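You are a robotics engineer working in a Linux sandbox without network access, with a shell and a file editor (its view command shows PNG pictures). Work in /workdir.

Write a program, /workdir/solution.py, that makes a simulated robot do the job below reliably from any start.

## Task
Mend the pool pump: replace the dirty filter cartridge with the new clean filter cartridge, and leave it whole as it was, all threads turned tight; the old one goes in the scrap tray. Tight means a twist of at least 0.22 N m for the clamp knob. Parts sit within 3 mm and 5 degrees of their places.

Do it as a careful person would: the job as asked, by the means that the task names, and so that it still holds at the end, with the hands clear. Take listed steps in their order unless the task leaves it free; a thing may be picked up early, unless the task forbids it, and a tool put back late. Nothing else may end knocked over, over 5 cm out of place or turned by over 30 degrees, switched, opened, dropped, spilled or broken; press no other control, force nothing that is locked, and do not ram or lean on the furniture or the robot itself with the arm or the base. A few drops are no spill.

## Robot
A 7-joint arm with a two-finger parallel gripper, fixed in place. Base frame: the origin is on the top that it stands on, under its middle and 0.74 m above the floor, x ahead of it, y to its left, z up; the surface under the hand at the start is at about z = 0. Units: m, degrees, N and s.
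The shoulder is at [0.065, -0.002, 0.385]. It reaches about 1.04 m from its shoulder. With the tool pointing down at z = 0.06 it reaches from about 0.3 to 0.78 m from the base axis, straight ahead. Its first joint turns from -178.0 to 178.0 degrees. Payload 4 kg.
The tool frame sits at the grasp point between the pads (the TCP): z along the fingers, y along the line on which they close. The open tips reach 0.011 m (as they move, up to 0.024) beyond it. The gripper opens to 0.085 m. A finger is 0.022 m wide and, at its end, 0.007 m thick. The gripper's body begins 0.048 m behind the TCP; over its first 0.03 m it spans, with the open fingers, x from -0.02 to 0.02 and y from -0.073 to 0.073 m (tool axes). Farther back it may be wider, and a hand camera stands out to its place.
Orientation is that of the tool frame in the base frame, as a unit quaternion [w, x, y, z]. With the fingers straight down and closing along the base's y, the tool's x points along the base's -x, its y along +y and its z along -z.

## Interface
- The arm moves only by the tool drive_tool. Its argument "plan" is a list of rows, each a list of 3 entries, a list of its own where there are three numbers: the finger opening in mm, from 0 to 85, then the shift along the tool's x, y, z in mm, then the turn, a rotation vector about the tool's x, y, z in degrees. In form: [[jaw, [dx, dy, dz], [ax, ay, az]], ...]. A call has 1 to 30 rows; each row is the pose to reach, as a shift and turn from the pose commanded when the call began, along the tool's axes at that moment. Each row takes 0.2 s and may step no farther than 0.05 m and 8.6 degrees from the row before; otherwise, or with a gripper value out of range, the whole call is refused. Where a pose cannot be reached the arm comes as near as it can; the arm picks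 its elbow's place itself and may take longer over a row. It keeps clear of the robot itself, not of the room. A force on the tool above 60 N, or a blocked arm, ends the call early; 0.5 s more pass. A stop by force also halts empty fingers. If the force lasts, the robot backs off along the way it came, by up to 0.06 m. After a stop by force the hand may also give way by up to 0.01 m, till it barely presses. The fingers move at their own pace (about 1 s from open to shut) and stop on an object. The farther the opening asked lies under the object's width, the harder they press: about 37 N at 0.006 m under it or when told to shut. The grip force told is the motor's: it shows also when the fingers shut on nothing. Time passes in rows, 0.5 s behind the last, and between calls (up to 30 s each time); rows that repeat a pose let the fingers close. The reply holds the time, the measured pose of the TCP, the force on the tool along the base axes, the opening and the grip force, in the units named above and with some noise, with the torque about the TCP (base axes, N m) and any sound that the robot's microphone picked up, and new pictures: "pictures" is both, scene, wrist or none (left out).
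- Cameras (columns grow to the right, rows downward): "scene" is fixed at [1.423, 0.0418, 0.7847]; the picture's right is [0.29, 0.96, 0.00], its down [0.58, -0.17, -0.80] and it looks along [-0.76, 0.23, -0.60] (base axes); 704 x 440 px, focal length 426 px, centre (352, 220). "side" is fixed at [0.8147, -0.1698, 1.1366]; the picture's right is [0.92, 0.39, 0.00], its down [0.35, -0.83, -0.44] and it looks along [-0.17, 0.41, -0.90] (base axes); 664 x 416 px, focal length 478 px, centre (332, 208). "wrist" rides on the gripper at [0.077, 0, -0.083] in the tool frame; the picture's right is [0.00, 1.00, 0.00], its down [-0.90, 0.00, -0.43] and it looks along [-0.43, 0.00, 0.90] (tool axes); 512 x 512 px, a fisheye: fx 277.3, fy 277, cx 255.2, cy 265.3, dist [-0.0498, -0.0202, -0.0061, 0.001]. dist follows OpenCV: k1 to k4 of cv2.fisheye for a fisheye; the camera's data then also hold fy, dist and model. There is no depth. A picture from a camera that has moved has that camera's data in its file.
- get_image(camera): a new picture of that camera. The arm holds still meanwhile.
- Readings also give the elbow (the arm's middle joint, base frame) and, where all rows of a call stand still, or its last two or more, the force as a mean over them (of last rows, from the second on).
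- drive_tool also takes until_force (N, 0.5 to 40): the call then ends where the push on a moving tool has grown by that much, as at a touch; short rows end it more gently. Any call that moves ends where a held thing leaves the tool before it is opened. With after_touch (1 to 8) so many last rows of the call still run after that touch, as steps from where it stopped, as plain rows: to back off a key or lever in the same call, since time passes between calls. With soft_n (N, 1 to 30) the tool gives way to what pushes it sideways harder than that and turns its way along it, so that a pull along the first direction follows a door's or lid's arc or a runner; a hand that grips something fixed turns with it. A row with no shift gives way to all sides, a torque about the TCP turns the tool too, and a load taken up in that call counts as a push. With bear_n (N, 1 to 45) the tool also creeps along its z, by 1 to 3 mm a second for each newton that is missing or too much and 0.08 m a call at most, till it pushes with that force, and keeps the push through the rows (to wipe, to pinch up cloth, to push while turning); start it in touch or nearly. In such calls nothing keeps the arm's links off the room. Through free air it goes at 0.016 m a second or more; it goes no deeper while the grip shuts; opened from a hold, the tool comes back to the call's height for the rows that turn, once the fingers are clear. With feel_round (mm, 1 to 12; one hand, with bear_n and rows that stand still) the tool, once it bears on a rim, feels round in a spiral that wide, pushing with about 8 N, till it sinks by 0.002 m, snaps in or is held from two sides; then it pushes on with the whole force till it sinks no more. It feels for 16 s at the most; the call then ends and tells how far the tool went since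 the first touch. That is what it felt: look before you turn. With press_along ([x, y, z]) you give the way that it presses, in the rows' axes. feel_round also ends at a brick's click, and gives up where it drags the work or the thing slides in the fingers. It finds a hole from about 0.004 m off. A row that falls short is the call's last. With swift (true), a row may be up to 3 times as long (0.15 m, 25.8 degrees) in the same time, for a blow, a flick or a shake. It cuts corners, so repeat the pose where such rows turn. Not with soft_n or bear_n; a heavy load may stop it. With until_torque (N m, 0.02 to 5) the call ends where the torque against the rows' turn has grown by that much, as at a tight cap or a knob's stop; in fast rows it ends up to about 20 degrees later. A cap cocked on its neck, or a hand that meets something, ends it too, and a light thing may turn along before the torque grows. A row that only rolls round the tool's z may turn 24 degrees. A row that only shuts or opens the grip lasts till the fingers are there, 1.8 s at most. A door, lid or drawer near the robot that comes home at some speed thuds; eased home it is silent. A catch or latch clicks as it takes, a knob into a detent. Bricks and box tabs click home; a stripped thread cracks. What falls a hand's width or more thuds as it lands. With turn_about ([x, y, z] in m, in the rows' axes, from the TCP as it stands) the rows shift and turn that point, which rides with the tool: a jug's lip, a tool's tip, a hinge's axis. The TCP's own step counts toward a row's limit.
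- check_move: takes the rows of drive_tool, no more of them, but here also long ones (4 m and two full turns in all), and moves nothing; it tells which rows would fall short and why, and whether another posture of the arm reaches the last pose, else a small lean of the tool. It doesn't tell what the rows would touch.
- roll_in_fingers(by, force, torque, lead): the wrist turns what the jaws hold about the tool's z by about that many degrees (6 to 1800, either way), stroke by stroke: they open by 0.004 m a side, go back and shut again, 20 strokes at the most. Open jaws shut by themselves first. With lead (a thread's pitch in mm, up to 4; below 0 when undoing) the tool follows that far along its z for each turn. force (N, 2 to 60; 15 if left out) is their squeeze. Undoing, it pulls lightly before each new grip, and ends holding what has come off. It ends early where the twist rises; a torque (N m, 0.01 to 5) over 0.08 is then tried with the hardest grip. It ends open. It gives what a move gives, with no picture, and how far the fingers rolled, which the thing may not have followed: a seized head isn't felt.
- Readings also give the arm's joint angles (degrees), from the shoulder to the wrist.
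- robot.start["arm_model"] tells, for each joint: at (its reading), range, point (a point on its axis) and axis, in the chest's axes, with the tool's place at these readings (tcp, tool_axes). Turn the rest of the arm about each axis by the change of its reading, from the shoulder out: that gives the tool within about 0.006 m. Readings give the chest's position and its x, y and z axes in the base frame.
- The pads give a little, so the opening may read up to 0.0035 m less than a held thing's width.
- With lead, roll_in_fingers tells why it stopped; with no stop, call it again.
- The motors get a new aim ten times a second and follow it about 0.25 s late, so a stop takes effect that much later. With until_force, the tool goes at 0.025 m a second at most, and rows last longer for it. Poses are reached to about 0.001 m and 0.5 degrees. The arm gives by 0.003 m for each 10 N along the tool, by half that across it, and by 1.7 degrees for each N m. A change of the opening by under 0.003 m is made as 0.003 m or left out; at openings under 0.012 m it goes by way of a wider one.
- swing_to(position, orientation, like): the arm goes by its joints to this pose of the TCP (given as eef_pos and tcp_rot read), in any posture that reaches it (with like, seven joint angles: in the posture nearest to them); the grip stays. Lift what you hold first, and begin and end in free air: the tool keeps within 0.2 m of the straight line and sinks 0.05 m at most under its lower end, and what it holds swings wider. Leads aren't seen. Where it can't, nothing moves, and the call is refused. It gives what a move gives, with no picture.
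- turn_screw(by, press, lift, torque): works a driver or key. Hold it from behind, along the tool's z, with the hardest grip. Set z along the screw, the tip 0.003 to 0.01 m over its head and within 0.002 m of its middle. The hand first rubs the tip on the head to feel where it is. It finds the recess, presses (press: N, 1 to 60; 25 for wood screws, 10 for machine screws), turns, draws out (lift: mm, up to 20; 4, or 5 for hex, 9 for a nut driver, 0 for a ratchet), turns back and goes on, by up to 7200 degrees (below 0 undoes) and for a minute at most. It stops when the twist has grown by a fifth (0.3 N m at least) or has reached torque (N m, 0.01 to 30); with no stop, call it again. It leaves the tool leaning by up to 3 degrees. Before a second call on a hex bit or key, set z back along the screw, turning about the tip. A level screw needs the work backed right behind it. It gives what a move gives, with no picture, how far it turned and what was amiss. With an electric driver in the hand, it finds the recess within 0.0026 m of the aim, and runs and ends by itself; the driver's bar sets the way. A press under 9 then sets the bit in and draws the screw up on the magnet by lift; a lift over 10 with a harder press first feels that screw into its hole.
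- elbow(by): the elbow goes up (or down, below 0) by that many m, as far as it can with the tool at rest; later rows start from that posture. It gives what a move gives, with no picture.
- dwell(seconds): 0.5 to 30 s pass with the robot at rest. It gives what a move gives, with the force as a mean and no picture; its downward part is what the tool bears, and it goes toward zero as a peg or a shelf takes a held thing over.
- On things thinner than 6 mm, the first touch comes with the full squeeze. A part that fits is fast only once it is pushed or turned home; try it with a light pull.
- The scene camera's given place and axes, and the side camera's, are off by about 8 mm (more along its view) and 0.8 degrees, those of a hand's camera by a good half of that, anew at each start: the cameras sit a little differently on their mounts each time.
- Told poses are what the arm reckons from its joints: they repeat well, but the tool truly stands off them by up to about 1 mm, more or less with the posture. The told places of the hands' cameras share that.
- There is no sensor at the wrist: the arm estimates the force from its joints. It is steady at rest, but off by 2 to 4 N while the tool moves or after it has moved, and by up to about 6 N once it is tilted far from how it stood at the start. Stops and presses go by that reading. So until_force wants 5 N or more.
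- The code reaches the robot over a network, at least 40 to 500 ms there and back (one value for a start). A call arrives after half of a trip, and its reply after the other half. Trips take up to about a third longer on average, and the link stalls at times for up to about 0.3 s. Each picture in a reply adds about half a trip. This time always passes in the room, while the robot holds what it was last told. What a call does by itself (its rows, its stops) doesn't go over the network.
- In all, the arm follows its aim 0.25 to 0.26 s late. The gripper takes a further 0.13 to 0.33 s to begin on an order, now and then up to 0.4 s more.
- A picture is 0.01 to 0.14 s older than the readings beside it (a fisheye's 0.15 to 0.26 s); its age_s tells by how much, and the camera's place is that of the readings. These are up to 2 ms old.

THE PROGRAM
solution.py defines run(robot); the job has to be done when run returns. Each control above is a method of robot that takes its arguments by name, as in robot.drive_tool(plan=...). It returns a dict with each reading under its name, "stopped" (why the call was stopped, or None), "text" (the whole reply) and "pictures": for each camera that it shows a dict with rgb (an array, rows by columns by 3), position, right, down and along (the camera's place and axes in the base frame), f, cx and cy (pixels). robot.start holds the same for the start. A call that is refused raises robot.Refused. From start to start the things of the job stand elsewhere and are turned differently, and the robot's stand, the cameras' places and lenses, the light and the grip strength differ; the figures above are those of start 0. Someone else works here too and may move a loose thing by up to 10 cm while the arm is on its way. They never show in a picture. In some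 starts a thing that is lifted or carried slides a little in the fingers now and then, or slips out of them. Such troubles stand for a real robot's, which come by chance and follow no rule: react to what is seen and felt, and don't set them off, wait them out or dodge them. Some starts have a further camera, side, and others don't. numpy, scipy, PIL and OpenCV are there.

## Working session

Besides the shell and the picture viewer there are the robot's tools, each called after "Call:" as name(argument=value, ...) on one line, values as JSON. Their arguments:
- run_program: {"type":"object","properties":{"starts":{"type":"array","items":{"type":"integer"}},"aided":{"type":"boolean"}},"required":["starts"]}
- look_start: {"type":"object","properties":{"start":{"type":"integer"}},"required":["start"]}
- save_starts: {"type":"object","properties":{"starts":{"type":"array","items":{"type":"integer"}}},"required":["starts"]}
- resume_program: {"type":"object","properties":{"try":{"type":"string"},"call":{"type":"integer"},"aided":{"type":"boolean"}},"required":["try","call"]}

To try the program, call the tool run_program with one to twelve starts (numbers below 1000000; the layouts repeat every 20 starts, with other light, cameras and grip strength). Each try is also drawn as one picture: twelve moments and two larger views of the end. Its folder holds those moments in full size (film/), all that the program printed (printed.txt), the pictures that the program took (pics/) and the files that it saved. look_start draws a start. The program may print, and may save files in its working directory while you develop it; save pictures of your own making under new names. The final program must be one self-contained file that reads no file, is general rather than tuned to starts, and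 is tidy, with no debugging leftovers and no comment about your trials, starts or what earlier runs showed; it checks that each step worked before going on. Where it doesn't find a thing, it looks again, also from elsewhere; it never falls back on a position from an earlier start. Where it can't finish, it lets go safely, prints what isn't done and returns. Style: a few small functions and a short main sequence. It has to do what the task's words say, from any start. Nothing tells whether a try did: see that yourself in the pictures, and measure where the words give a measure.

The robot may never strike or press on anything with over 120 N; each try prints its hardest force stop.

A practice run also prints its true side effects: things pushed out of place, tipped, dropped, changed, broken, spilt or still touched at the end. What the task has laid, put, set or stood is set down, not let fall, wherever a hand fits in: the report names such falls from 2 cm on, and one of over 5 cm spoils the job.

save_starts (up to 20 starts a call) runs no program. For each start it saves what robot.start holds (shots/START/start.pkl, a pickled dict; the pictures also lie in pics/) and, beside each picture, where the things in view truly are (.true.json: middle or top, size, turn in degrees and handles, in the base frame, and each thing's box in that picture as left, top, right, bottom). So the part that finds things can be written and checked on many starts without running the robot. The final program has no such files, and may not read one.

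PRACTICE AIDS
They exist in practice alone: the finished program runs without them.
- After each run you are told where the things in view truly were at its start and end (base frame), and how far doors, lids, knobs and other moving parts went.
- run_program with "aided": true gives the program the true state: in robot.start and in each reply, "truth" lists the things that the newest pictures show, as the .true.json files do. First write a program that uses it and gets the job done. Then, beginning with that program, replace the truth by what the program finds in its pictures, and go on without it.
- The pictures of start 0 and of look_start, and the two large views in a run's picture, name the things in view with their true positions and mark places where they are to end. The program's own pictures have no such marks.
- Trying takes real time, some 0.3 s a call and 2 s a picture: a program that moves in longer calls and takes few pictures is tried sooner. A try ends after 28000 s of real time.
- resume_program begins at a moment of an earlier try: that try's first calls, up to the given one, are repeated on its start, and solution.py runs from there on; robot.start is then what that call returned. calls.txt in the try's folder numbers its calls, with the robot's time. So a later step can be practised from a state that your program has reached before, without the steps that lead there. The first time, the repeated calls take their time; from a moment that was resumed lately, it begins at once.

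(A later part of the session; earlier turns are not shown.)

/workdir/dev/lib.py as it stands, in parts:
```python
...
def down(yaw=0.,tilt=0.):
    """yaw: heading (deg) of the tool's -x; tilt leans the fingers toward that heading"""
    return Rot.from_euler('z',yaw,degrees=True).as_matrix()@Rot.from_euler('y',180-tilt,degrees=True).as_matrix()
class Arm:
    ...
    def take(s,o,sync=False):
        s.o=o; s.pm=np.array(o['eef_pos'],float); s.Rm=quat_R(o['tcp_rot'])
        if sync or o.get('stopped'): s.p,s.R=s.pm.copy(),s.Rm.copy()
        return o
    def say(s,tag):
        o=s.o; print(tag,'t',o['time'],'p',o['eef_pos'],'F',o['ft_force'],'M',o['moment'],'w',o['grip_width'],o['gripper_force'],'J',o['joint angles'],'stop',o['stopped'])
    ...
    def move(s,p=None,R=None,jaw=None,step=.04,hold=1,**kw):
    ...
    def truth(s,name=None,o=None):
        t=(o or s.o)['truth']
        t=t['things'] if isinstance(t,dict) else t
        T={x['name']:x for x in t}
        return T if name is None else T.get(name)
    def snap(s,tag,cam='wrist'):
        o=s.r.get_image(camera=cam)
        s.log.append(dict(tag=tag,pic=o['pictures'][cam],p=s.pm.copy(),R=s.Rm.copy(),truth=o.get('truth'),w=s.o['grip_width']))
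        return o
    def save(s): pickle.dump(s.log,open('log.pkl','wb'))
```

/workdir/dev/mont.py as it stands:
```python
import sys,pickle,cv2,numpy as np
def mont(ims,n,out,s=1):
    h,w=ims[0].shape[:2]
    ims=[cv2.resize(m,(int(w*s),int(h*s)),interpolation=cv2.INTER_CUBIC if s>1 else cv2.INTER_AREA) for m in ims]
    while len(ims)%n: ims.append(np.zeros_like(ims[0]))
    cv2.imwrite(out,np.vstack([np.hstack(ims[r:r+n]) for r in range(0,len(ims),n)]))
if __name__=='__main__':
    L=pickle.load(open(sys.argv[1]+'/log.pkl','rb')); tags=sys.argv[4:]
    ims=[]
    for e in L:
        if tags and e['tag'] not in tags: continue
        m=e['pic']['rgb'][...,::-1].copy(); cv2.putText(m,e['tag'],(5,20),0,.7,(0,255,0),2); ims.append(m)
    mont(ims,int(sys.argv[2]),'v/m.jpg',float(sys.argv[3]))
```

```bash
cd /workdir; head -9 runs/003_start7/printed.txt | cut -c1-220; python3 dev/mont.py runs/003_start7 4 0.95 kup kdown ktable dtop dgrip dl2 dtable ctop cgrip cl2 stop sside
```

```text
up t 255.4 p [0.4993, 0.2745, 0.2304] F [1.0, -1.2, 0.1] M [0.01, -0.04, 0.06] w 0.0455 29.7 J [7.0, 46.5, -45.2, 85.0, 35.1, 63.5, 121.0] stop None
{'name': 'clamp knob', 'centre': [0.5, 0.274, 0.22], 'size': [0.046, 0.046, 0.024], 'yaw': 0.0, 'tilt': 0, 'foot_top_z': [0.208, 0.233]}
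pre t 259.2 p [0.399, 0.1144, 0.0411] F [-0.7, -2.8, 0.6] M [0.53, 0.0, 0.07] w 0.0455 30.2 J [4.3, 51.3, -19.8, 122.9, 64.3, 17.2, 100.1] stop None
touch t 260.9 p [0.3992, 0.1148, 0.022] F [1.5, -1.5, 1.6] M [0.15, 0.2, 0.08] w 0.0455 28.8 J [7.5, 53.5, -15.2, 122.6, 67.9, 13.2, 96.3] stop stopped in row 2: the force on the tool changed by as much as was asked; the
{'name': 'clamp knob', 'centre': [0.399, 0.115, 0.012], 'size': [0.046, 0.046, 0.024], 'yaw': 0.0, 'tilt': 0, 'foot_top_z': [0.0, 0.024]}
{'name': 'clamp knob', 'centre': [0.4, 0.114, 0.012], 'size': [0.046, 0.046, 0.024], 'yaw': 0.0, 'tilt': 0, 'foot_top_z': [0.0, 0.024]}
neck t 271.4 p [0.5015, 0.2745, 0.158] F [1.3, -2.8, 0.9] M [0.42, 0.25, 0.3] w 0.0703 0.0 J [8.2, 52.6, -42.2, 88.4, 40.5, 55.3, 117.3] stop None
grip t 274.2 p [0.5018, 0.2744, 0.159] F [0.8, -2.9, 3.3] M [0.45, 0.06, 0.22] w 0.038 30.1 J [8.1, 52.5, -42.3, 88.4, 40.4, 55.3, 117.3] stop None
{'name': 'filter dome', 'centre': [0.5, 0.274, 0.103], 'size': [0.09, 0.09, 0.115], 'yaw': 0.0, 'tilt': 0, 'foot_top_z': [0.045, 0.16], 'handles': [[0.5, 0.274, 0.148]]}
```

View /workdir/v/m.jpg

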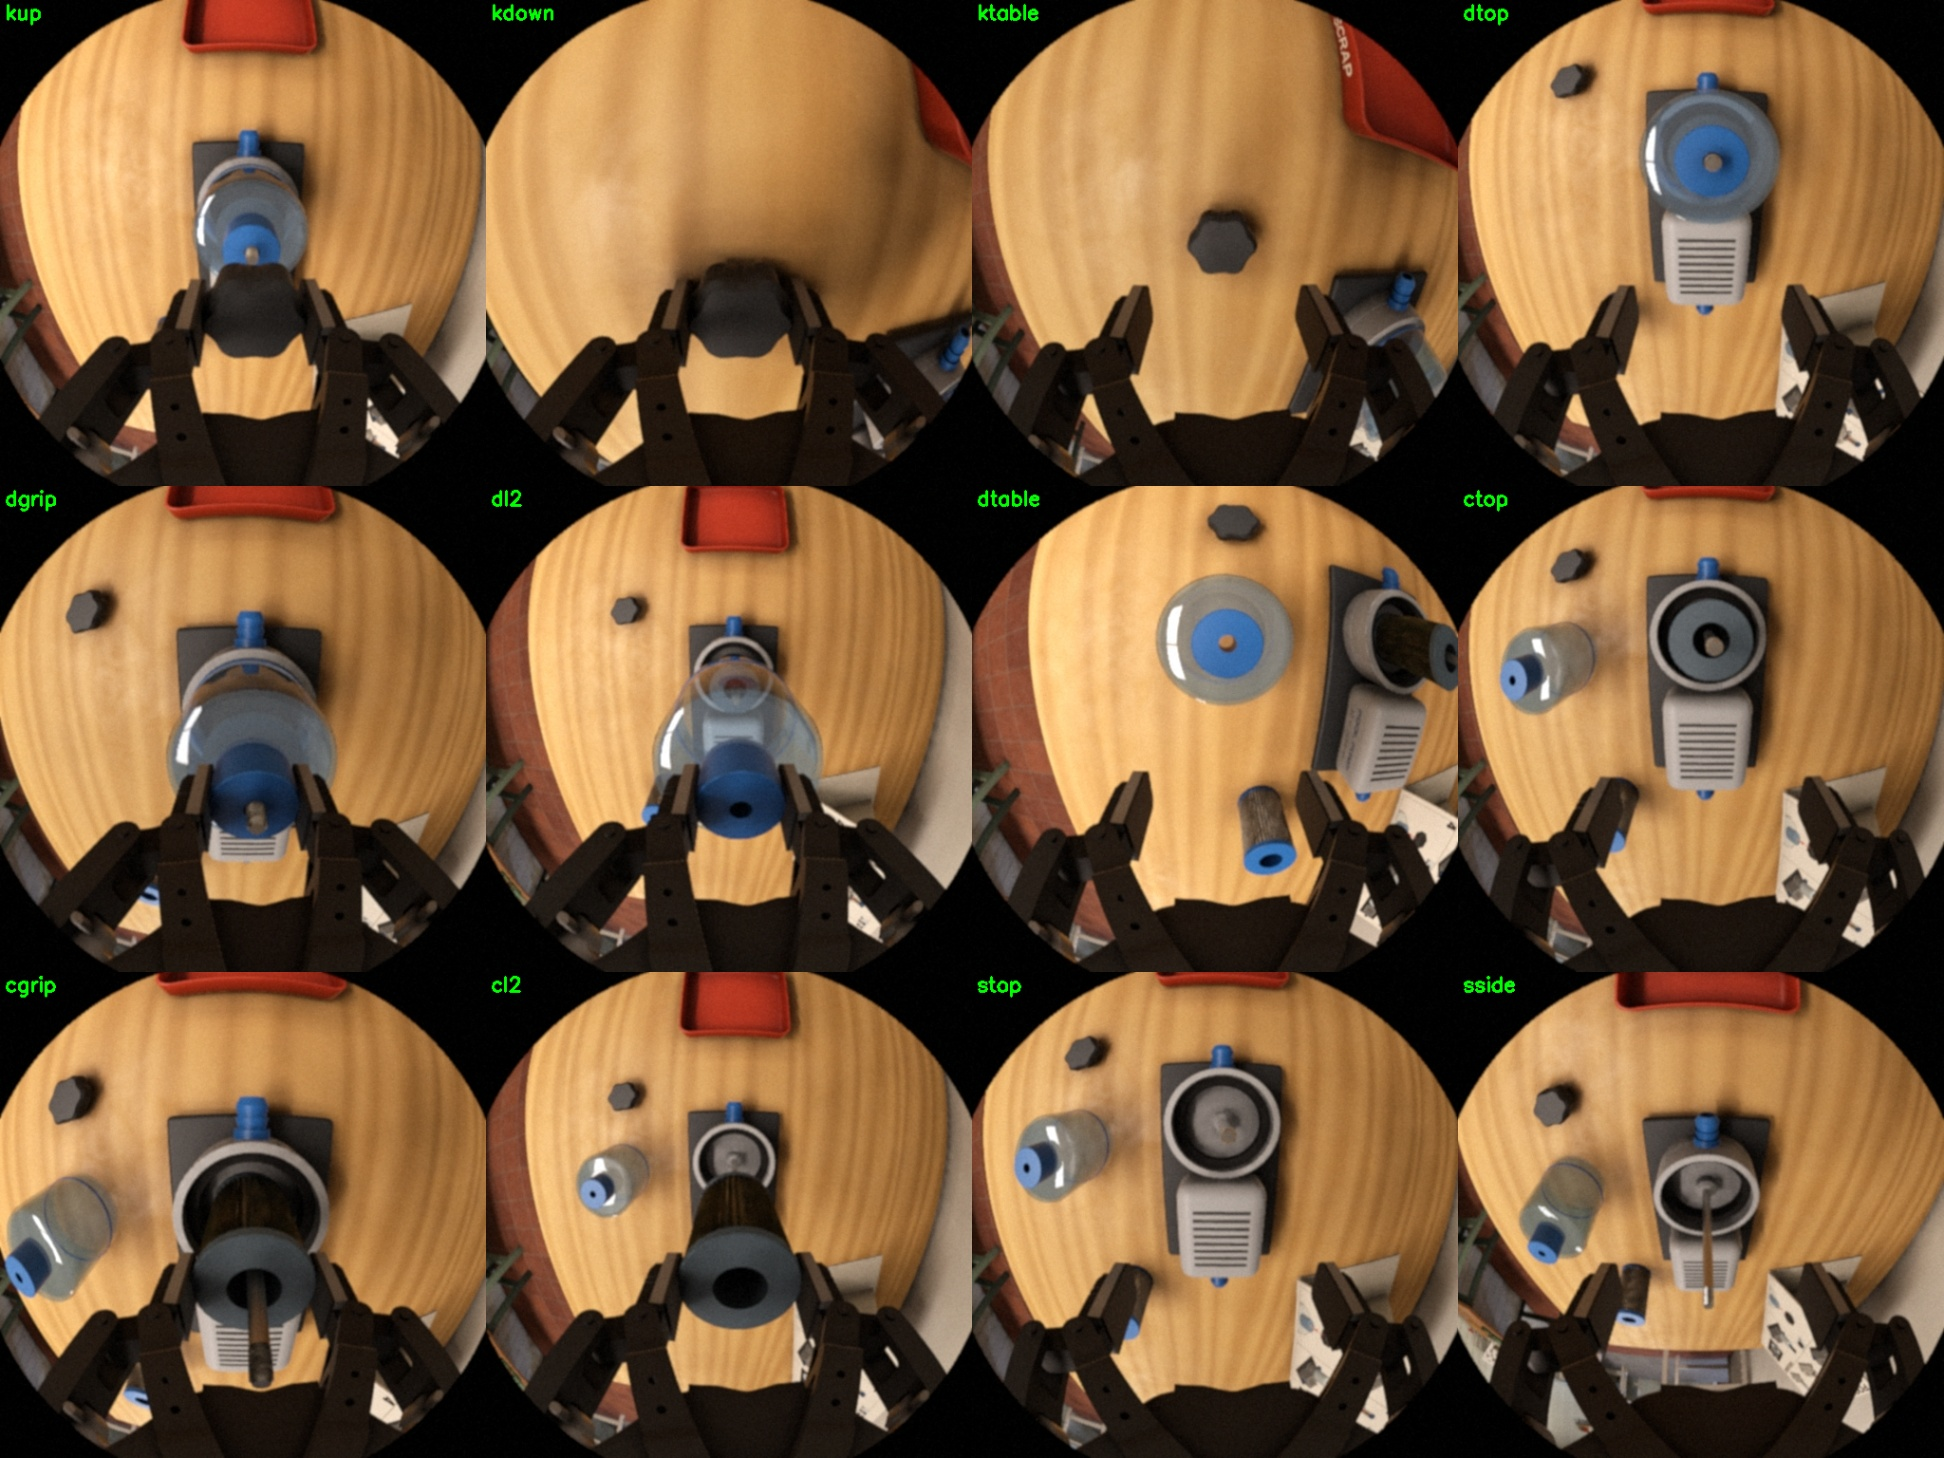

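```bash
cd /workdir; tail -3 runs/003_start7/calls.txt; python3 -c "
import pickle
for e in pickle.load(open('runs/003_start7/log.pkl','rb')):
    print(e['tag'],[t['centre'] for t in e['truth'] if t['name'].startswith('clean')],end='; ')
"; cat > dev/e3.py <<'E'
def run(robot):
    a=Arm(robot); a.jaw=85
    K=np.array([.5,.275,0])
    P=lambda x,y,z: K+[x,y,z]
    def T(tag,name):
        o=a.snap(tag); t=a.truth(name,o); print('   ',tag,t and (t['centre'],t['yaw'],t['tilt'],t['foot_top_z'])); return t
    C=np.array([.622,.128,0])
    a.move(C+[.06,0,.16],down(0)); T('ntop','clean filter cartridge')
    a.move(C+[0,0,.16]); a.move(C+[0,0,.1],step=.02); T('nat','clean filter cartridge'); a.move(jaw=40,hold=6); a.say('grip'); T('ngrip','clean filter cartridge')
    a.move(C+[0,0,.3]); a.move(P(0,0,.3)); a.say('over'); T('nover','clean filter cartridge')
    a.move(P(0,0,.16),step=.015); a.move(P(0,0,.12),until_force=8); a.say('touch'); T('nin','clean filter cartridge')
    a.move(jaw=80,hold=5); a.move(P(0,0,.24)); T('nseat','clean filter cartridge')
    D=np.array([.519,.105,0])
    a.move(D+[0,0,.24],jaw=70); a.move(D+[0,0,.113],step=.02); T('dat','filter dome'); a.move(jaw=20,hold=6); a.say('grip'); T('dgrip','filter dome')
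    a.move(D+[0,0,.31]); a.move(P(0,0,.31)); T('dover','filter dome')
    a.move(P(0,0,.21),step=.015); T('dlow','filter dome'); a.move(P(0,0,.15),until_force=8); a.say('touch'); T('din','filter dome')
    a.move(jaw=70,hold=5); a.move(P(0,0,.24)); T('dseat','filter dome')
    N=np.array([.4,.114,0])
    a.move(N+[0,0,.24],jaw=70); a.move(N+[0,0,.023],step=.02); T('kat','clamp knob'); a.move(jaw=30,hold=6); a.say('grip'); T('kgrip','clamp knob')
    a.move(N+[0,0,.22]); a.move(P(0,0,.22)); T('kover','clamp knob')
    a.move(P(0,0,.2),step=.015);  a.move(P(0,0,.18),until_force=6); a.say('touch'); T('kin','clamp knob')
    a.save()
    for i in range(8):
        o=robot.roll_in_fingers(by=360,lead=1.25,force=30,torque=.35); a.take(o,True); a.say('roll'); print(o['text'].split('1.0]]')[-1])
        T('roll%d'%i,'clamp knob')
        if o['stopped']: break
    a.move(P(0,0,.26))
    a.save()
E
cat dev/lib.py dev/e3.py > solution.py
```

```text
83 327.2 s get_image
84 328.7 s drive_tool
85 328.9 s get_image
kup [[0.716, 0.155, 0.048]]; kdown [[0.716, 0.155, 0.048]]; ktable [[0.716, 0.155, 0.048]]; dtop [[0.716, 0.155, 0.048]]; dtop2 [[0.716, 0.155, 0.048]]; dgrip [[0.716, 0.155, 0.048]]; dl1 [[0.716, 0.155, 0.048]]; dl2 [[0.716, 0.155, 0.048]]; ddown [[0.716, 0.155, 0.048]]; dtable [[0.716, 0.155, 0.048]]; ctop [[0.716, 0.155, 0.048]]; ctop2 [[0.716, 0.155, 0.048]]; cgrip [[0.716, 0.155, 0.048]]; cl1 [[0.716, 0.155, 0.048]]; cl2 [[0.716, 0.155, 0.048]]; cdown [[0.716, 0.155, 0.048]]; stop [[0.716, 0.155, 0.048]]; stop2 [[0.716, 0.155, 0.048]]; sside [[0.716, 0.155, 0.048]]; ntop [[0.647, 0.135, 0.048]]; ntop2 [[0.622, 0.128, 0.048]]; 
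```

Call:
resume_program(try="003_start7", call=85, aided=true)

```text
start 7: the program ran to its end; ended at 603 s after 57 calls; force stops 0; side effects: none; picture: runs/004_start7/film.png
truly, at the start (base frame, m): clean filter cartridge middle [0.716, 0.155, 0.048], turned -104.0 degrees; filter dome middle [0.5, 0.275, 0.103], turned 0.0 degrees; clamp knob middle [0.5, 0.275, 0.172], turned 0.0 degrees; dirty filter cartridge middle [0.5, 0.275, 0.078], turned 0.0 degrees; scrap dish top [0.24, 0.275, 0.004], turned 0.0 degrees; pool pump middle [0.554, 0.275, 0.086], turned 0.0 degrees; scrap tray middle [0.24, 0.275, 0.018], turned 0.0 degrees
truly, at the end (base frame, m): clean filter cartridge middle [0.501, 0.275, 0.078], turned -103.0 degrees; filter dome middle [0.499, 0.275, 0.103], turned 0.0 degrees; clamp knob middle [0.5, 0.275, 0.172], turned -27.0 degrees; dirty filter cartridge middle [0.24, 0.275, 0.052], turned -5.0 degrees; scrap dish top [0.24, 0.275, 0.004], turned 0.0 degrees; pool pump middle [0.554, 0.275, 0.086], turned 0.0 degrees; scrap tray middle [0.24, 0.275, 0.018], turned 0.0 degrees
   dseat ([0.499, 0.275, 0.103], 0.0, 0, [0.045, 0.16])
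    kat ([0.4, 0.114, 0.012], 0.0, 0, [0.0, 0.024])
grip t 378.5 p [0.4004, 0.1132, 0.0238] F [2.1, -2.1, 1.6] M [0.22, 0.21, 0.12] w 0.0455 30.1 J [9.9, 52.6, -11.4, 122.8, 60.8, 10.4, 102.6] stop None
    kgrip ([0.4, 0.113, 0.012], 0.0, 0, [0.0, 0.024])
    kover ([0.5, 0.275, 0.208], 0.0, 0, [0.196, 0.22])
touch t 385.1 p [0.5, 0.2749, 0.1914] F [0.9, -2.8, 0.7] M [0.25, 0.11, 0.3] w 0.0455 29.9 J [9.1, 48.4, -40.5, 87.5, 35.3, 57.4, 120.4] stop stopped in row 1: the force on the tool changed by as much as was asked; the commanded pose now lies on the row's line, as far along as the tool got
    kin ([0.5, 0.275, 0.18], 0.0, 0, [0.167, 0.192])
roll t 408.5 p [0.5001, 0.2747, 0.1904] F [0.3, -1.9, -1.0] M [0.36, -0.07, 0.15] w 0.0673 0.0 J [34.6, 41.3, 4.7, 88.5, -4.1, 50.5, -28.8] stop None

fingers rolled: 360.0
strokes: 3
    roll0 ([0.5, 0.275, 0.178], 0.0, 0, [0.166, 0.19])
roll t 444.0 p [0.5008, 0.2747, 0.1891] F [-0.4, -1.9, 0.2] M [0.36, -0.05, 0.13] w 0.0673 0.1 J [33.5, 41.5, 3.0, 88.2, -2.7, 50.6, -29.8] stop None

fingers rolled: 360.0
strokes: 4
    roll1 ([0.5, 0.275, 0.177], 0.0, 0, [0.165, 0.189])
roll t 479.3 p [0.5005, 0.2749, 0.1882] F [0.0, -1.8, -0.5] M [0.23, 0.09, 0.07] w 0.0673 0.1 J [33.0, 41.8, 2.1, 87.8, -2.0, 51.1, -30.7] stop None

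fingers rolled: 360.0
strokes: 4
    roll2 ([0.5, 0.275, 0.176], 0.0, 0, [0.164, 0.188])
roll t 514.8 p [0.5009, 0.2751, 0.1871] F [-0.1, -1.0, 0.5] M [-0.01, -0.18, 0.1] w 0.0677 0.1 J [33.1, 42.4, 2.0, 86.9, -1.4, 52.1, -31.9] stop None

fingers rolled: 360.0
strokes: 4
    roll3 ([0.5, 0.275, 0.175], -2.0, 0, [0.163, 0.187])
roll t 551.4 p [0.5002, 0.2749, 0.1853] F [1.8, -1.6, -0.3] M [0.15, 0.29, -0.07] w 0.0673 0.0 J [35.1, 42.5, 5.2, 87.1, -4.1, 52.0, -30.0] stop None

fingers rolled: 360.0
strokes: 4
    roll4 ([0.5, 0.275, 0.173], -4.0, 0, [0.161, 0.185])
roll t 588.0 p [0.5003, 0.2752, 0.1843] F [0.8, -1.6, -0.9] M [0.35, 0.14, -0.05] w 0.0673 0.1 J [35.9, 42.6, 6.6, 87.3, -5.4, 51.9, -29.0] stop None

fingers rolled: 360.0
strokes: 4
    roll5 ([0.5, 0.275, 0.172], -5.0, 0, [0.16, 0.184])
roll t 601.3 p [0.4997, 0.2754, 0.1836] F [0.5, -1.7, -1.2] M [0.36, 0.01, -0.14] w 0.0673 0.0 J [37.7, 42.3, 9.8, 88.4, -8.7, 50.8, -39.8] stop the twist at the wrist rose to the torque asked for

fingers rolled: 11.0
strokes: 2
stopped: the twist at the wrist rose to the torque asked for
    roll6 ([0.5, 0.275, 0.172], -27.0, 0, [0.16, 0.184])
```

```bash
cd /workdir; cut -c1-200 runs/004_start7/printed.txt | head -40
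```

```text
    ntop ([0.622, 0.128, 0.048], -99.0, 0, [0.0, 0.095])
    nat ([0.622, 0.128, 0.048], -99.0, 0, [0.0, 0.095])
grip t 336.0 p [0.6228, 0.1282, 0.1004] F [0.9, -2.1, 0.5] M [0.35, 0.23, -0.09] w 0.0531 29.5 J [-4.3, 61.0, -34.1, 76.4, 37.4, 53.8, 141.8] stop None
    ngrip ([0.622, 0.128, 0.048], -99.0, 0, [0.0, 0.095])
over t 340.1 p [0.5001, 0.2755, 0.2998] F [1.7, -1.3, 0.1] M [0.2, 0.26, -0.02] w 0.0528 29.5 J [8.8, 40.0, -41.9, 79.3, 27.0, 70.8, 127.1] stop None
    nover ([0.5, 0.275, 0.247], -102.0, 0, [0.2, 0.295])
touch t 345.4 p [0.5013, 0.2751, 0.1303] F [0.0, -0.7, 0.9] M [-0.02, 0.03, -0.02] w 0.0528 29.6 J [12.1, 52.8, -34.4, 89.6, 36.5, 49.3, 119.6] stop stopped in row 2: the force on the tool changed by 
    nin ([0.501, 0.275, 0.078], -103.0, 0, [0.03, 0.125])
    nseat ([0.501, 0.275, 0.078], -103.0, 0, [0.03, 0.125])
    dat ([0.519, 0.105, 0.058], 0.0, 0, [0.0, 0.115])
grip t 357.0 p [0.5192, 0.1052, 0.1138] F [0.7, -2.8, 2.1] M [0.42, -0.13, 0.08] w 0.038 29.9 J [-8.5, 50.5, -33.9, 100.6, 40.3, 41.6, 132.9] stop None
    dgrip ([0.519, 0.105, 0.057], 0.0, 0, [0.0, 0.115])
    dover ([0.499, 0.275, 0.253], 0.0, 0, [0.196, 0.311])
    dlow ([0.499, 0.275, 0.153], 0.0, 0, [0.096, 0.211])
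touch t 366.7 p [0.4998, 0.2753, 0.1587] F [0.2, -2.0, 1.4] M [0.28, -0.05, -0.05] w 0.038 30.0 J [10.5, 50.7, -37.6, 89.0, 36.3, 53.0, 119.6] stop stopped in row 2: the force on the tool changed by a
    din ([0.499, 0.275, 0.102], 0.0, 0, [0.045, 0.16])
    dseat ([0.499, 0.275, 0.103], 0.0, 0, [0.045, 0.16])
    kat ([0.4, 0.114, 0.012], 0.0, 0, [0.0, 0.024])
grip t 378.5 p [0.4004, 0.1132, 0.0238] F [2.1, -2.1, 1.6] M [0.22, 0.21, 0.12] w 0.0455 30.1 J [9.9, 52.6, -11.4, 122.8, 60.8, 10.4, 102.6] stop None
    kgrip ([0.4, 0.113, 0.012], 0.0, 0, [0.0, 0.024])
    kover ([0.5, 0.275, 0.208], 0.0, 0, [0.196, 0.22])
touch t 385.1 p [0.5, 0.2749, 0.1914] F [0.9, -2.8, 0.7] M [0.25, 0.11, 0.3] w 0.0455 29.9 J [9.1, 48.4, -40.5, 87.5, 35.3, 57.4, 120.4] stop stopped in row 1: the force on the tool changed by as much
    kin ([0.5, 0.275, 0.18], 0.0, 0, [0.167, 0.192])
roll t 408.5 p [0.5001, 0.2747, 0.1904] F [0.3, -1.9, -1.0] M [0.36, -0.07, 0.15] w 0.0673 0.0 J [34.6, 41.3, 4.7, 88.5, -4.1, 50.5, -28.8] stop None

fingers rolled: 360.0
strokes: 3
    roll0 ([0.5, 0.275, 0.178], 0.0, 0, [0.166, 0.19])
roll t 444.0 p [0.5008, 0.2747, 0.1891] F [-0.4, -1.9, 0.2] M [0.36, -0.05, 0.13] w 0.0673 0.1 J [33.5, 41.5, 3.0, 88.2, -2.7, 50.6, -29.8] stop None

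fingers rolled: 360.0
strokes: 4
    roll1 ([0.5, 0.275, 0.177], 0.0, 0, [0.165, 0.189])
roll t 479.3 p [0.5005, 0.2749, 0.1882] F [0.0, -1.8, -0.5] M [0.23, 0.09, 0.07] w 0.0673 0.1 J [33.0, 41.8, 2.1, 87.8, -2.0, 51.1, -30.7] stop None

fingers rolled: 360.0
strokes: 4
    roll2 ([0.5, 0.275, 0.176], 0.0, 0, [0.164, 0.188])
roll t 514.8 p [0.5009, 0.2751, 0.1871] F [-0.1, -1.0, 0.5] M [-0.01, -0.18, 0.1] w 0.0677 0.1 J [33.1, 42.4, 2.0, 86.9, -1.4, 52.1, -31.9] stop None
```

```bash
cd /workdir; tail -8 runs/004_start7/calls.txt; cat > dev/e4.py <<'E'
def run(robot):
    a=Arm(robot); a.jaw=67
    def T():
        t=a.truth('clamp knob',a.snap('x')); return t['yaw'],t['centre']
    def yaw(): return np.degrees(np.arctan2(-a.Rm[1,0],-a.Rm[0,0]))
    y0=yaw(); print('yaw',y0,T())
    y0=-27+60*round((y0+27)/60)+60
    a.move([.5,.275,.184],down(y0),hold=2); a.say('pose')
    a.move(jaw=30,hold=6); a.say('grip')
    def step(y):
        o=a.move(R=down(y0+y),hold=4)
        print(y,round(yaw()-y0,1),o['moment'],o['grip_width'],T(),o['stopped'],[l for l in o['text'].split('\n') if 'sound' in l or 'mean' in l or 'heard' in l])
    for y in [3,6,10,15,20,25,30,40,60,55,45,35,30,25,20,15,10,5,0,-5,-10,-15,-20,-25,-30,-35,-40,-50,-60,-70,-80,-90,-100,-110,-120]: step(y)
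E
cat dev/lib.py dev/e4.py > solution.py
```

```text
135 514.9 s get_image
136 551.4 s roll_in_fingers
137 551.5 s get_image
138 588.0 s roll_in_fingers
139 588.1 s get_image
140 601.3 s roll_in_fingers
141 601.4 s get_image
142 602.7 s drive_tool
```

Call:
resume_program(try="004_start7", call=142, aided=true)

```text
start 7: the program ran to its end; ended at 676 s after 73 calls; force stops 0; side effects: pool knob is still touched; picture: runs/005_start7/film.png
truly, at the start (base frame, m): clean filter cartridge middle [0.716, 0.155, 0.048], turned -104.0 degrees; filter dome middle [0.5, 0.275, 0.103], turned 0.0 degrees; clamp knob middle [0.5, 0.275, 0.172], turned 0.0 degrees; dirty filter cartridge middle [0.5, 0.275, 0.078], turned 0.0 degrees; scrap dish top [0.24, 0.275, 0.004], turned 0.0 degrees; pool pump middle [0.554, 0.275, 0.086], turned 0.0 degrees; scrap tray middle [0.24, 0.275, 0.018], turned 0.0 degrees
truly, at the end (base frame, m): clean filter cartridge middle [0.501, 0.276, 0.078], turned -100.0 degrees; filter dome middle [0.499, 0.276, 0.103], turned 0.0 degrees; clamp knob middle [0.5, 0.275, 0.172], turned -39.0 degrees; dirty filter cartridge middle [0.24, 0.275, 0.052], turned -5.0 degrees; scrap dish top [0.24, 0.275, 0.004], turned 0.0 degrees; pool pump middle [0.553, 0.275, 0.086], turned 0.0 degrees; scrap tray middle [0.24, 0.275, 0.018], turned 0.0 degrees
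5, 0.172]) None ['mean force: [1.86, -5.98, 1.0]']
30 -330.3 [0.27, -0.01, 0.06] 0.0452 (11.0, [0.5, 0.275, 0.172]) None ['mean force: [1.09, -5.53, -0.31]']
25 -335.3 [0.42, 0.54, 0.02] 0.0452 (6.0, [0.5, 0.275, 0.172]) None ['mean force: [1.65, -4.08, -0.24]']
20 -340.1 [0.52, 0.35, 0.0] 0.0452 (1.0, [0.5, 0.275, 0.172]) None ['mean force: [1.0, -4.81, 0.59]']
15 -345.1 [0.53, 0.43, 0.13] 0.0452 (-4.0, [0.5, 0.275, 0.172]) None ['mean force: [2.88, -2.51, 1.16]']
10 -350.2 [0.14, -0.1, 0.19] 0.0449 (-9.0, [0.5, 0.275, 0.172]) None ['mean force: [0.8, -0.96, 0.02]']
5 -355.1 [0.45, 0.17, 0.03] 0.0449 (-12.0, [0.5, 0.275, 0.172]) None ['mean force: [1.23, -1.83, 0.86]']
0 -360.0 [0.62, 0.32, 0.09] 0.0446 (-13.0, [0.5, 0.275, 0.172]) None ['mean force: [-0.98, -4.85, 0.35]']
-5 -365.2 [0.76, 0.4, 0.06] 0.0439 (-18.0, [0.5, 0.275, 0.172]) None ['mean force: [-2.23, -3.21, 0.37]']
-10 -369.9 [0.5, -0.34, 0.01] 0.0439 (-22.0, [0.5, 0.275, 0.172]) None ['mean force: [-2.56, -3.87, 0.17]']
-15 -374.8 [-0.36, -0.14, 0.13] 0.0439 (-26.0, [0.5, 0.275, 0.172]) None ['mean force: [-2.63, -2.69, -0.46]']
-20 -379.6 [0.3, -0.05, 0.27] 0.0446 (-30.0, [0.5, 0.275, 0.172]) None ['mean force: [-1.72, -2.38, -0.29]']
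-25 -384.4 [-0.36, 0.23, 0.17] 0.0446 (-34.0, [0.5, 0.276, 0.172]) None ['mean force: [-1.14, -1.52, 0.04]']
-30 -389.1 [0.73, 0.27, 0.33] 0.0449 (-36.0, [0.5, 0.276, 0.172]) None ['mean force: [-0.53, 0.45, -1.8]']
-35 -34.4 [-0.14, 0.36, 0.32] 0.0452 (-37.0, [0.5, 0.276, 0.172]) None ['mean force: [0.73, 0.71, -0.84]']
-40 -39.5 [0.15, 0.22, 0.55] 0.0455 (-37.0, [0.5, 0.276, 0.172]) None ['mean force: [-1.92, 1.99, 0.42]']
-50 -50.2 [-0.07, -0.1, -0.17] 0.0449 (-37.0, [0.5, 0.276, 0.172]) None ['mean force: [1.5, 3.23, -2.78]']
-60 -59.2 [0.42, -0.44, 0.53] 0.0449 (-37.0, [0.5, 0.276, 0.172]) None ['mean force: [-1.74, 1.98, -1.85]']
-70 -69.7 [0.32, 0.03, 0.31] 0.0455 (-38.0, [0.5, 0.276, 0.172]) None ['mean force: [2.1, 2.54, -2.79]']
-80 -79.7 [0.21, 0.22, 0.37] 0.0449 (-38.0, [0.5, 0.275, 0.172]) None ['mean force: [0.45, 3.6, -1.96]']
-90 -89.1 [0.49, -0.34, 0.57] 0.0446 (-38.0, [0.5, 0.276, 0.172]) None ['mean force: [2.92, 0.67, -1.2]']
-100 -99.2 [0.25, 0.2, 0.56] 0.0455 (-38.0, [0.5, 0.275, 0.172]) None ['mean force: [3.13, 5.32, -0.92]']
-110 -110.1 [0.21, 0.44, 0.15] 0.0449 (-38.0, [0.5, 0.275, 0.172]) None ['mean force: [3.45, -0.9, 0.09]']
-120 -119.0 [0.25, -0.74, 0.2] 0.0446 (-39.0, [0.5, 0.275, 0.172]) None ['mean force: [4.21, 2.26, -1.52]']
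```

```bash
cd /workdir; cut -c1-200 runs/005_start7/printed.txt | head -16
```

```text
yaw 166.10828703562953 (-20.0, [0.5, 0.275, 0.172])
pose t 606.2 p [0.4992, 0.2746, 0.1836] F [-1.0, -1.1, 0.9] M [0.22, -0.12, 0.07] w 0.0673 0.2 J [29.4, 42.1, -4.2, 88.7, 3.9, 49.6, -2.2] stop None
grip t 608.8 p [0.4993, 0.2744, 0.1838] F [0.3, -1.8, 0.9] M [0.54, 0.0, -0.25] w 0.0452 29.8 J [29.3, 42.0, -4.2, 88.7, 3.8, 49.6, -2.2] stop None
3 -357.5 [0.17, -0.04, 0.23] 0.0452 (-18.0, [0.5, 0.275, 0.172]) None ['mean force: [0.94, -1.38, 2.43]']
6 -354.5 [0.6, 0.55, -0.06] 0.0452 (-14.0, [0.5, 0.275, 0.172]) None ['mean force: [2.26, -2.18, 1.01]']
10 -350.4 [0.36, 0.47, -0.09] 0.0452 (-10.0, [0.5, 0.275, 0.172]) None ['mean force: [0.33, -3.14, 0.38]']
15 -345.5 [0.34, 0.31, 0.06] 0.0452 (-5.0, [0.5, 0.275, 0.172]) None ['mean force: [-0.12, -6.3, 0.73]']
20 -340.6 [0.06, 0.16, -0.01] 0.0452 (0.0, [0.5, 0.275, 0.172]) None ['mean force: [-0.51, -3.94, 1.06]']
25 -335.6 [0.39, 0.37, 0.06] 0.0452 (5.0, [0.5, 0.275, 0.172]) None ['mean force: [-0.09, -4.92, 2.25]']
30 -330.3 [-0.07, 0.02, -0.07] 0.0452 (10.0, [0.5, 0.275, 0.172]) None ['mean force: [-1.21, -3.4, 0.88]']
40 -320.7 [0.28, 0.02, 0.23] 0.0452 (20.0, [0.5, 0.275, 0.172]) None ['mean force: [1.24, -4.42, 1.7]']
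60 -300.6 [-0.15, 0.08, 0.0] 0.0452 (40.0, [0.5, 0.275, 0.172]) None ['mean force: [2.11, -3.75, 0.5]']
55 -305.3 [0.23, 0.05, 0.15] 0.0452 (35.0, [0.5, 0.275, 0.172]) None ['mean force: [1.51, -5.29, 0.27]']
45 -315.3 [0.3, 0.14, -0.06] 0.0452 (25.0, [0.5, 0.275, 0.172]) None ['mean force: [2.37, -5.6, 1.31]']
35 -325.3 [0.22, 0.23, -0.06] 0.0452 (15.0, [0.5, 0.275, 0.172]) None ['mean force: [1.86, -5.98, 1.0]']
30 -330.3 [0.27, -0.01, 0.06] 0.0452 (11.0, [0.5, 0.275, 0.172]) None ['mean force: [1.09, -5.53, -0.31]']
```

```bash
cd /workdir; cat > dev/cam.py <<'E'
import numpy as np,cv2
def axes(c): return np.array([c['right'],c['down'],c['along']],float)
def project(c,P):
    q=(np.asarray(P,float)-c['position'])@axes(c).T
    if 'dist' in c:
        r=np.hypot(q[...,0],q[...,1])+1e-12; t=np.arctan2(r,q[...,2]); k=c['dist']
        s=t*(1+k[0]*t**2+k[1]*t**4+k[2]*t**6+k[3]*t**8)/r
    else: s=1/q[...,2]
    return np.stack([c['cx']+c['f']*s*q[...,0],c['cy']+c.get('fy',c['f'])*s*q[...,1]],-1)
def ray(c,uv):
    uv=np.asarray(uv,float); x=(uv[...,0]-c['cx'])/c['f']; y=(uv[...,1]-c['cy'])/c.get('fy',c['f'])
    if 'dist' in c:
        d=np.hypot(x,y)+1e-12; t=d.copy(); k=c['dist']
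        for _ in range(12): t=d/(1+k[0]*t**2+k[1]*t**4+k[2]*t**6+k[3]*t**8)
        v=np.stack([x/d*np.sin(t),y/d*np.sin(t),np.cos(t)],-1)
    else: v=np.stack([x,y,np.ones_like(x)],-1)
    return v@axes(c)
def ortho(c,z,x0,x1,y0,y1,res):
    X,Y=np.meshgrid(np.arange(x0,x1,res),np.arange(y1,y0,-res))
    uv=project(c,np.stack([X,Y,np.full_like(X,z)],-1)).astype('f4')
    return cv2.remap(c['rgb'],uv[...,0],uv[...,1],cv2.INTER_CUBIC)
E
python3 -c "
import sys;sys.path.insert(0,'dev')
from cam import *; from mont import mont; import pickle
ims=[]
for i,cam in [(0,'wrist'),(3,'wrist'),(10,'wrist'),(0,'side'),(3,'side'),(9,'scene')]:
    c=pickle.load(open(f'shots/{i}/start.pkl','rb'))['pictures'][cam]
    m=ortho(c,0.06,-.25,.35,-.25,.35,.001)[...,::-1].copy()
    for k in range(50,600,100): cv2.line(m,(k,0),(k,599),(0,255,0) if k==250 else (0,120,0),1); cv2.line(m,(0,k),(599,k),(0,255,0) if k==350 else (0,120,0),1)
    ims.append(m)
mont(ims,3,'v/m.jpg',.9)
"
```

```text
(no output)
```

View /workdir/v/m.jpg

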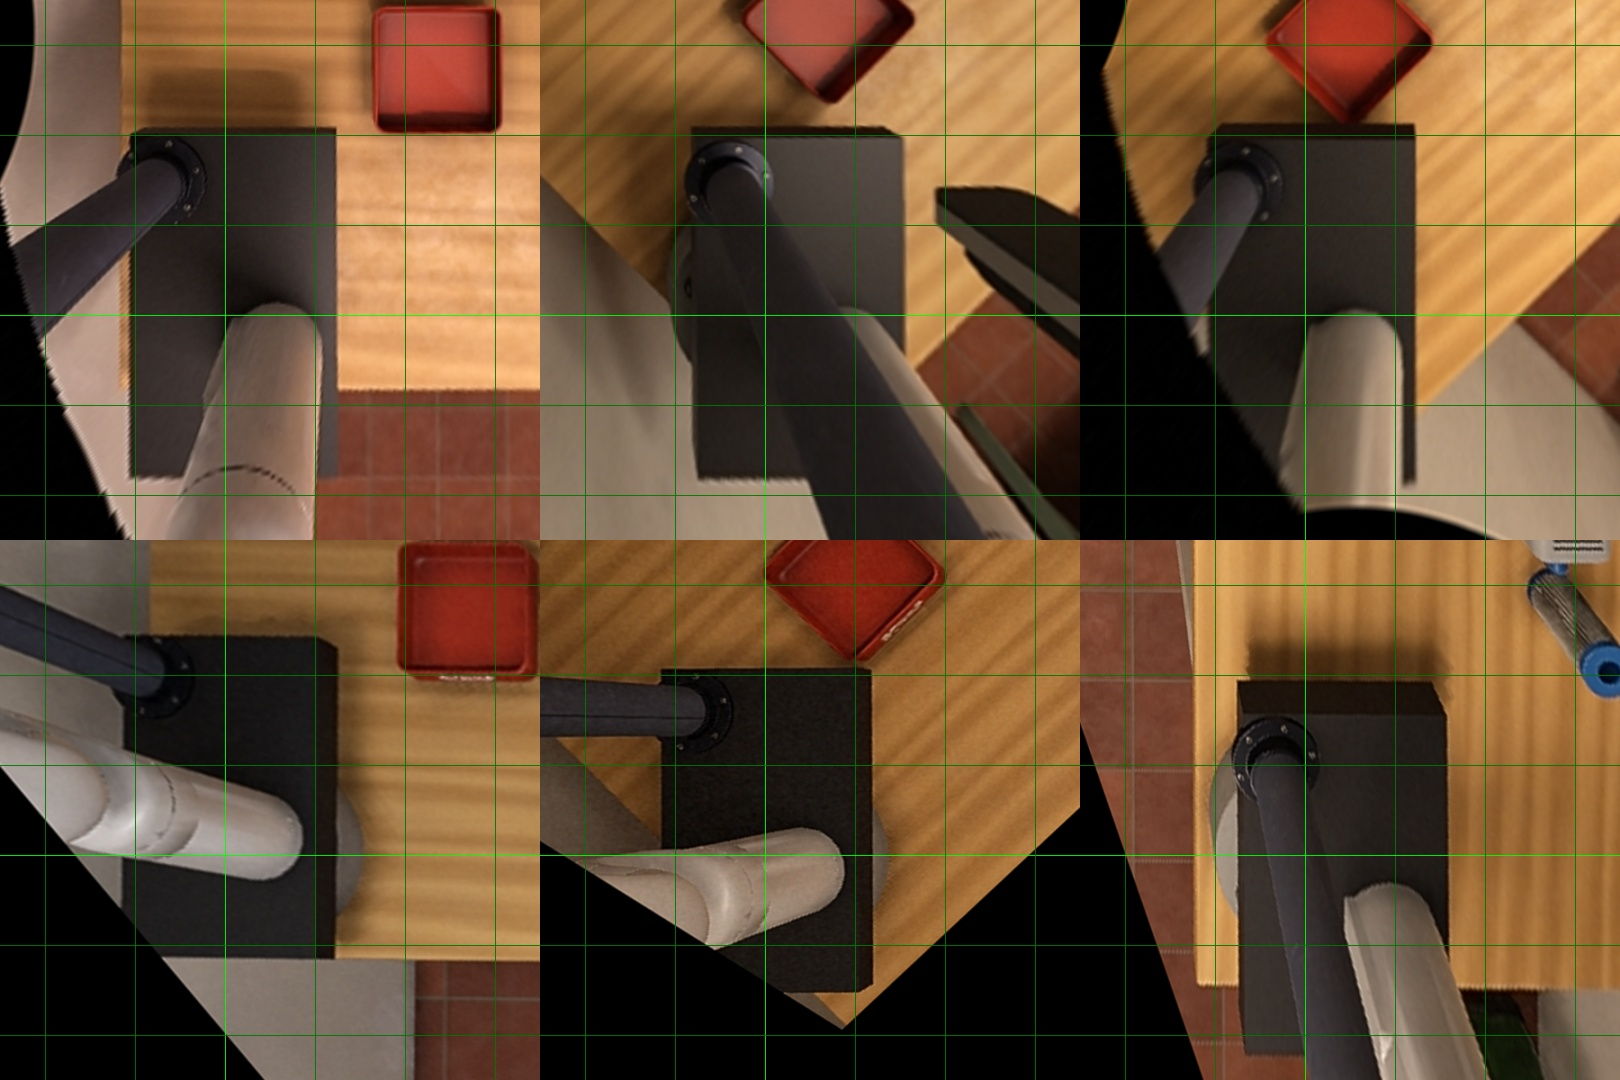

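```bash
cd /workdir; cat > dev/e5.py <<'E'
def run(robot):
    a=Arm(robot); a.jaw=85
    K=np.array([.5,.275,0])
    P=lambda x,y,z: K+[x,y,z]
    def T(name):
        t=a.truth(name,a.snap(name)); return t and (t['centre'],t['yaw'],t['tilt'])
    def probe(name,offs,ztop,zbot):
        for dx,dy in offs:
            a.move(P(dx/1e3,dy/1e3,ztop),down(180),step=.015,hold=2); e=(a.pm-P(dx/1e3,dy/1e3,ztop))*1e3
            a.move(P(dx/1e3,dy/1e3,zbot),step=.003,until_force=6,hold=0)
            print(name[:6],dx,dy,'err',e.round(1),'end',((a.pm-K)*1e3).round(1),a.o['ft_force'],T(name))
            a.move(P(dx/1e3,dy/1e3,ztop),step=.015)
    C=np.array([.622,.128,0])
    a.move(C+[0,0,.25]); a.move(R=down(90)); a.move(R=down(180)) if a.o['joint angles'][6]<0 else None
    a.say('turned')
    a.move(R=down(0)); a.move(R=down(-90)); a.move(R=down(-180)); a.say('turned')
    o=robot.check_move(plan=[[85,[-400,0,150],[0,0,0]]]); print(o)
    a.move(C+[0,0,.16],down(180)); a.move(C+[0,0,.1],step=.02); a.move(jaw=40,hold=2); a.say('grip')
    a.move(C+[0,0,.3]); a.move(P(0,0,.3))
    probe('clean filter cartridge',[(2,0),(3,0),(0,3),(4.5,0),(0,6),(0,0)],.16,.122)
    a.move(P(0,0,.12),until_force=8); a.move(jaw=80,hold=1); a.move(P(0,0,.24))
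    D=np.array([.519,.105,0])
    a.move(D+[0,0,.24],down(180),jaw=70); a.move(D+[0,0,.113],step=.02); a.move(jaw=20,hold=2)
    a.move(D+[0,0,.31]); a.move(P(0,0,.31))
    probe('filter dome',[(0,0),(1.5,0),(0,1.5),(2.5,0),(0,-2.5),(4,0)],.205,.15)
    a.move(P(.003,0,.198),step=.015); o=a.move(hold=3,bear_n=8,feel_round=4); print(o['text'].split('1.0]]')[-1]); a.take(o,True); a.say('feel'); print(T('filter dome'))
    a.move([a.p[0],a.p[1],.15],until_force=8); a.say('touch'); print(T('filter dome'))
    a.move(jaw=70,hold=1); a.move(P(0,0,.24),down(180)); print(T('filter dome'))
    N=np.array([.4,.114,0])
    a.move(N+[0,0,.24],jaw=70); a.move(N+[0,0,.023],step=.02); a.move(jaw=30,hold=2); a.say('grip')
    a.move(N+[0,0,.22]); a.move(P(0,0,.22))
    probe('clamp knob',[(0,0),(1.5,0),(0,1.5),(2.5,0),(0,-2.5),(4,0)],.2,.185)
    a.save()
E
sed -i 's/a.move(C+\[0,0,.25\]); a.move(R=down(90)).*/a.move(C+[0,0,.25])/' dev/e5.py
cat dev/lib.py dev/e5.py > solution.py
```

```text
(no output)
```

Call:
resume_program(try="003_start7", call=85, aided=true)

```text
start 7: the program ran to its end; ended at 482 s after 103 calls; force stops 0; side effects: pool knob is still touched; picture: runs/006_start7/film.png
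truly, at the start (base frame, m): clean filter cartridge middle [0.716, 0.155, 0.048], turned -104.0 degrees; filter dome middle [0.5, 0.275, 0.103], turned 0.0 degrees; clamp knob middle [0.5, 0.275, 0.172], turned 0.0 degrees; dirty filter cartridge middle [0.5, 0.275, 0.078], turned 0.0 degrees; scrap dish top [0.24, 0.275, 0.004], turned 0.0 degrees; pool pump middle [0.554, 0.275, 0.086], turned 0.0 degrees; scrap tray middle [0.24, 0.275, 0.018], turned 0.0 degrees
truly, at the end (base frame, m): clean filter cartridge middle [0.499, 0.274, 0.078], turned -100.0 degrees; filter dome middle [0.499, 0.274, 0.103], turned 1.0 degrees; clamp knob middle [0.504, 0.276, 0.189], turned 0.0 degrees; dirty filter cartridge middle [0.24, 0.275, 0.052], turned -5.0 degrees; scrap dish top [0.24, 0.275, 0.004], turned 0.0 degrees; pool pump middle [0.553, 0.274, 0.086], turned 0.0 degrees; scrap tray middle [0.24, 0.275, 0.018], turned 0.0 degrees

clean  4.5 0 err [-1.3 -0.2  0.3] end [  3.5  -0.3 130.3] [0.1, -1.6, 1.0] ([0.502, 0.275, 0.078], -100.0, 1)
clean  0 6 err [0.9 0.3 0. ] end [  0.6   6.2 144.2] [0.3, -2.4, 0.7] ([0.498, 0.281, 0.092], -100.0, 2)
clean  0 0 err [-0.1  0.4  0.4] end [ -0.1   0.2 129.7] [0.0, -0.9, 1.2] ([0.499, 0.275, 0.078], -100.0, 0)
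filter 0 0 err [ 0.1  0.2 -0.1] end [  1.1   0.5 159.1] [0.8, -2.2, 0.0] ([0.501, 0.275, 0.102], 0.0, 0)
filter 1.5 0 err [-1.  -0.1 -0.2] end [  1.   -0.5 159. ] [1.3, -1.3, 1.4] ([0.501, 0.274, 0.102], 1.0, 0)
filter 0 1.5 err [-0.4  0.2 -0.2] end [ -0.1   1.2 158.9] [0.4, -4.3, -0.6] ([0.5, 0.276, 0.102], 0.0, 0)
filter 2.5 0 err [-0.2 -0.3 -0.4] end [  2.6  -0.3 199.2] [-0.5, -2.8, 0.8] ([0.502, 0.275, 0.143], 0.0, 0)
filter 0 -2.5 err [-0.1  0.3 -0.1] end [ -0.6  -0.6 173. ] [2.8, 1.7, 0.0] ([0.499, 0.274, 0.116], 1.0, 0)
filter 4 0 err [ 0.3 -1.9  0. ] end [  4.8  -1.1 199.3] [0.8, -1.7, 1.2] ([0.505, 0.273, 0.143], 0.0, 0)

stopped in row 4: it sank and bears again, or is held from two sides; the commanded pose is now the measured one
feel t 442.5 p [0.4997, 0.2746, 0.1589] F [1.5, -2.0, 1.1] M [0.28, 0.11, -0.06] w 0.038 29.9 J [32.7, 44.0, 1.4, 90.1, -1.4, 45.9, -30.8] stop stopped in row 4: it sank and bears again, or is held from two sides; the commanded pose is now the measured one
([0.5, 0.274, 0.102], 0.0, 0)
touch t 443.8 p [0.4997, 0.2746, 0.1589] F [1.5, -1.9, 1.3] M [0.27, 0.14, -0.06] w 0.038 29.6 J [32.6, 44.0, 1.4, 90.1, -1.4, 45.9, -30.8] stop stopped in row 2: the force on the tool changed by as much as was asked; the commanded pose now lies on the row's line, as far along as the tool got
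([0.5, 0.274, 0.102], 0.0, 0)
([0.5, 0.274, 0.103], 0.0, 0)
grip t 453.8 p [0.3999, 0.1136, 0.0227] F [0.0, -1.9, 1.2] M [0.22, -0.17, 0.07] w 0.0455 30.1 J [18.4, 51.8, 0.2, 123.1, -2.1, 5.1, -16.2] stop None
clamp  0 0 err [-0.2 -0.8  0.2] end [ -0.4  -0.1 190.2] [1.2, -2.9, 1.8] ([0.5, 0.275, 0.18], 0.0, 0)
clamp  1.5 0 err [0.4 0.2 0.3] end [  2.    0.1 194.3] [0.8, -2.1, 1.6] ([0.502, 0.275, 0.183], 0.0, 0)
clamp  0 1.5 err [-0.1 -0.1 -0.7] end [ -0.1   1.6 194.2] [-0.2, -1.8, 0.8] ([0.5, 0.276, 0.183], 0.0, 0)
clamp  2.5 0 err [ 0.  -0.1 -0.5] end [  2.8   0.  194.2] [-1.1, -3.0, 0.2] ([0.503, 0.275, 0.183], 0.0, 1)
clamp  0 -2.5 err [-0.4 -0.1 -0.2] end [ -0.1  -2.6 194.2] [-0.1, -0.9, 2.5] ([0.5, 0.272, 0.183], 0.0, 0)
clamp  4 0 err [ 0.  -0.3 -0.7] end [  3.8  -0.2 193.9] [-0.4, -3.1, 0.6] ([0.504, 0.275, 0.183], 0.0, 0)
```

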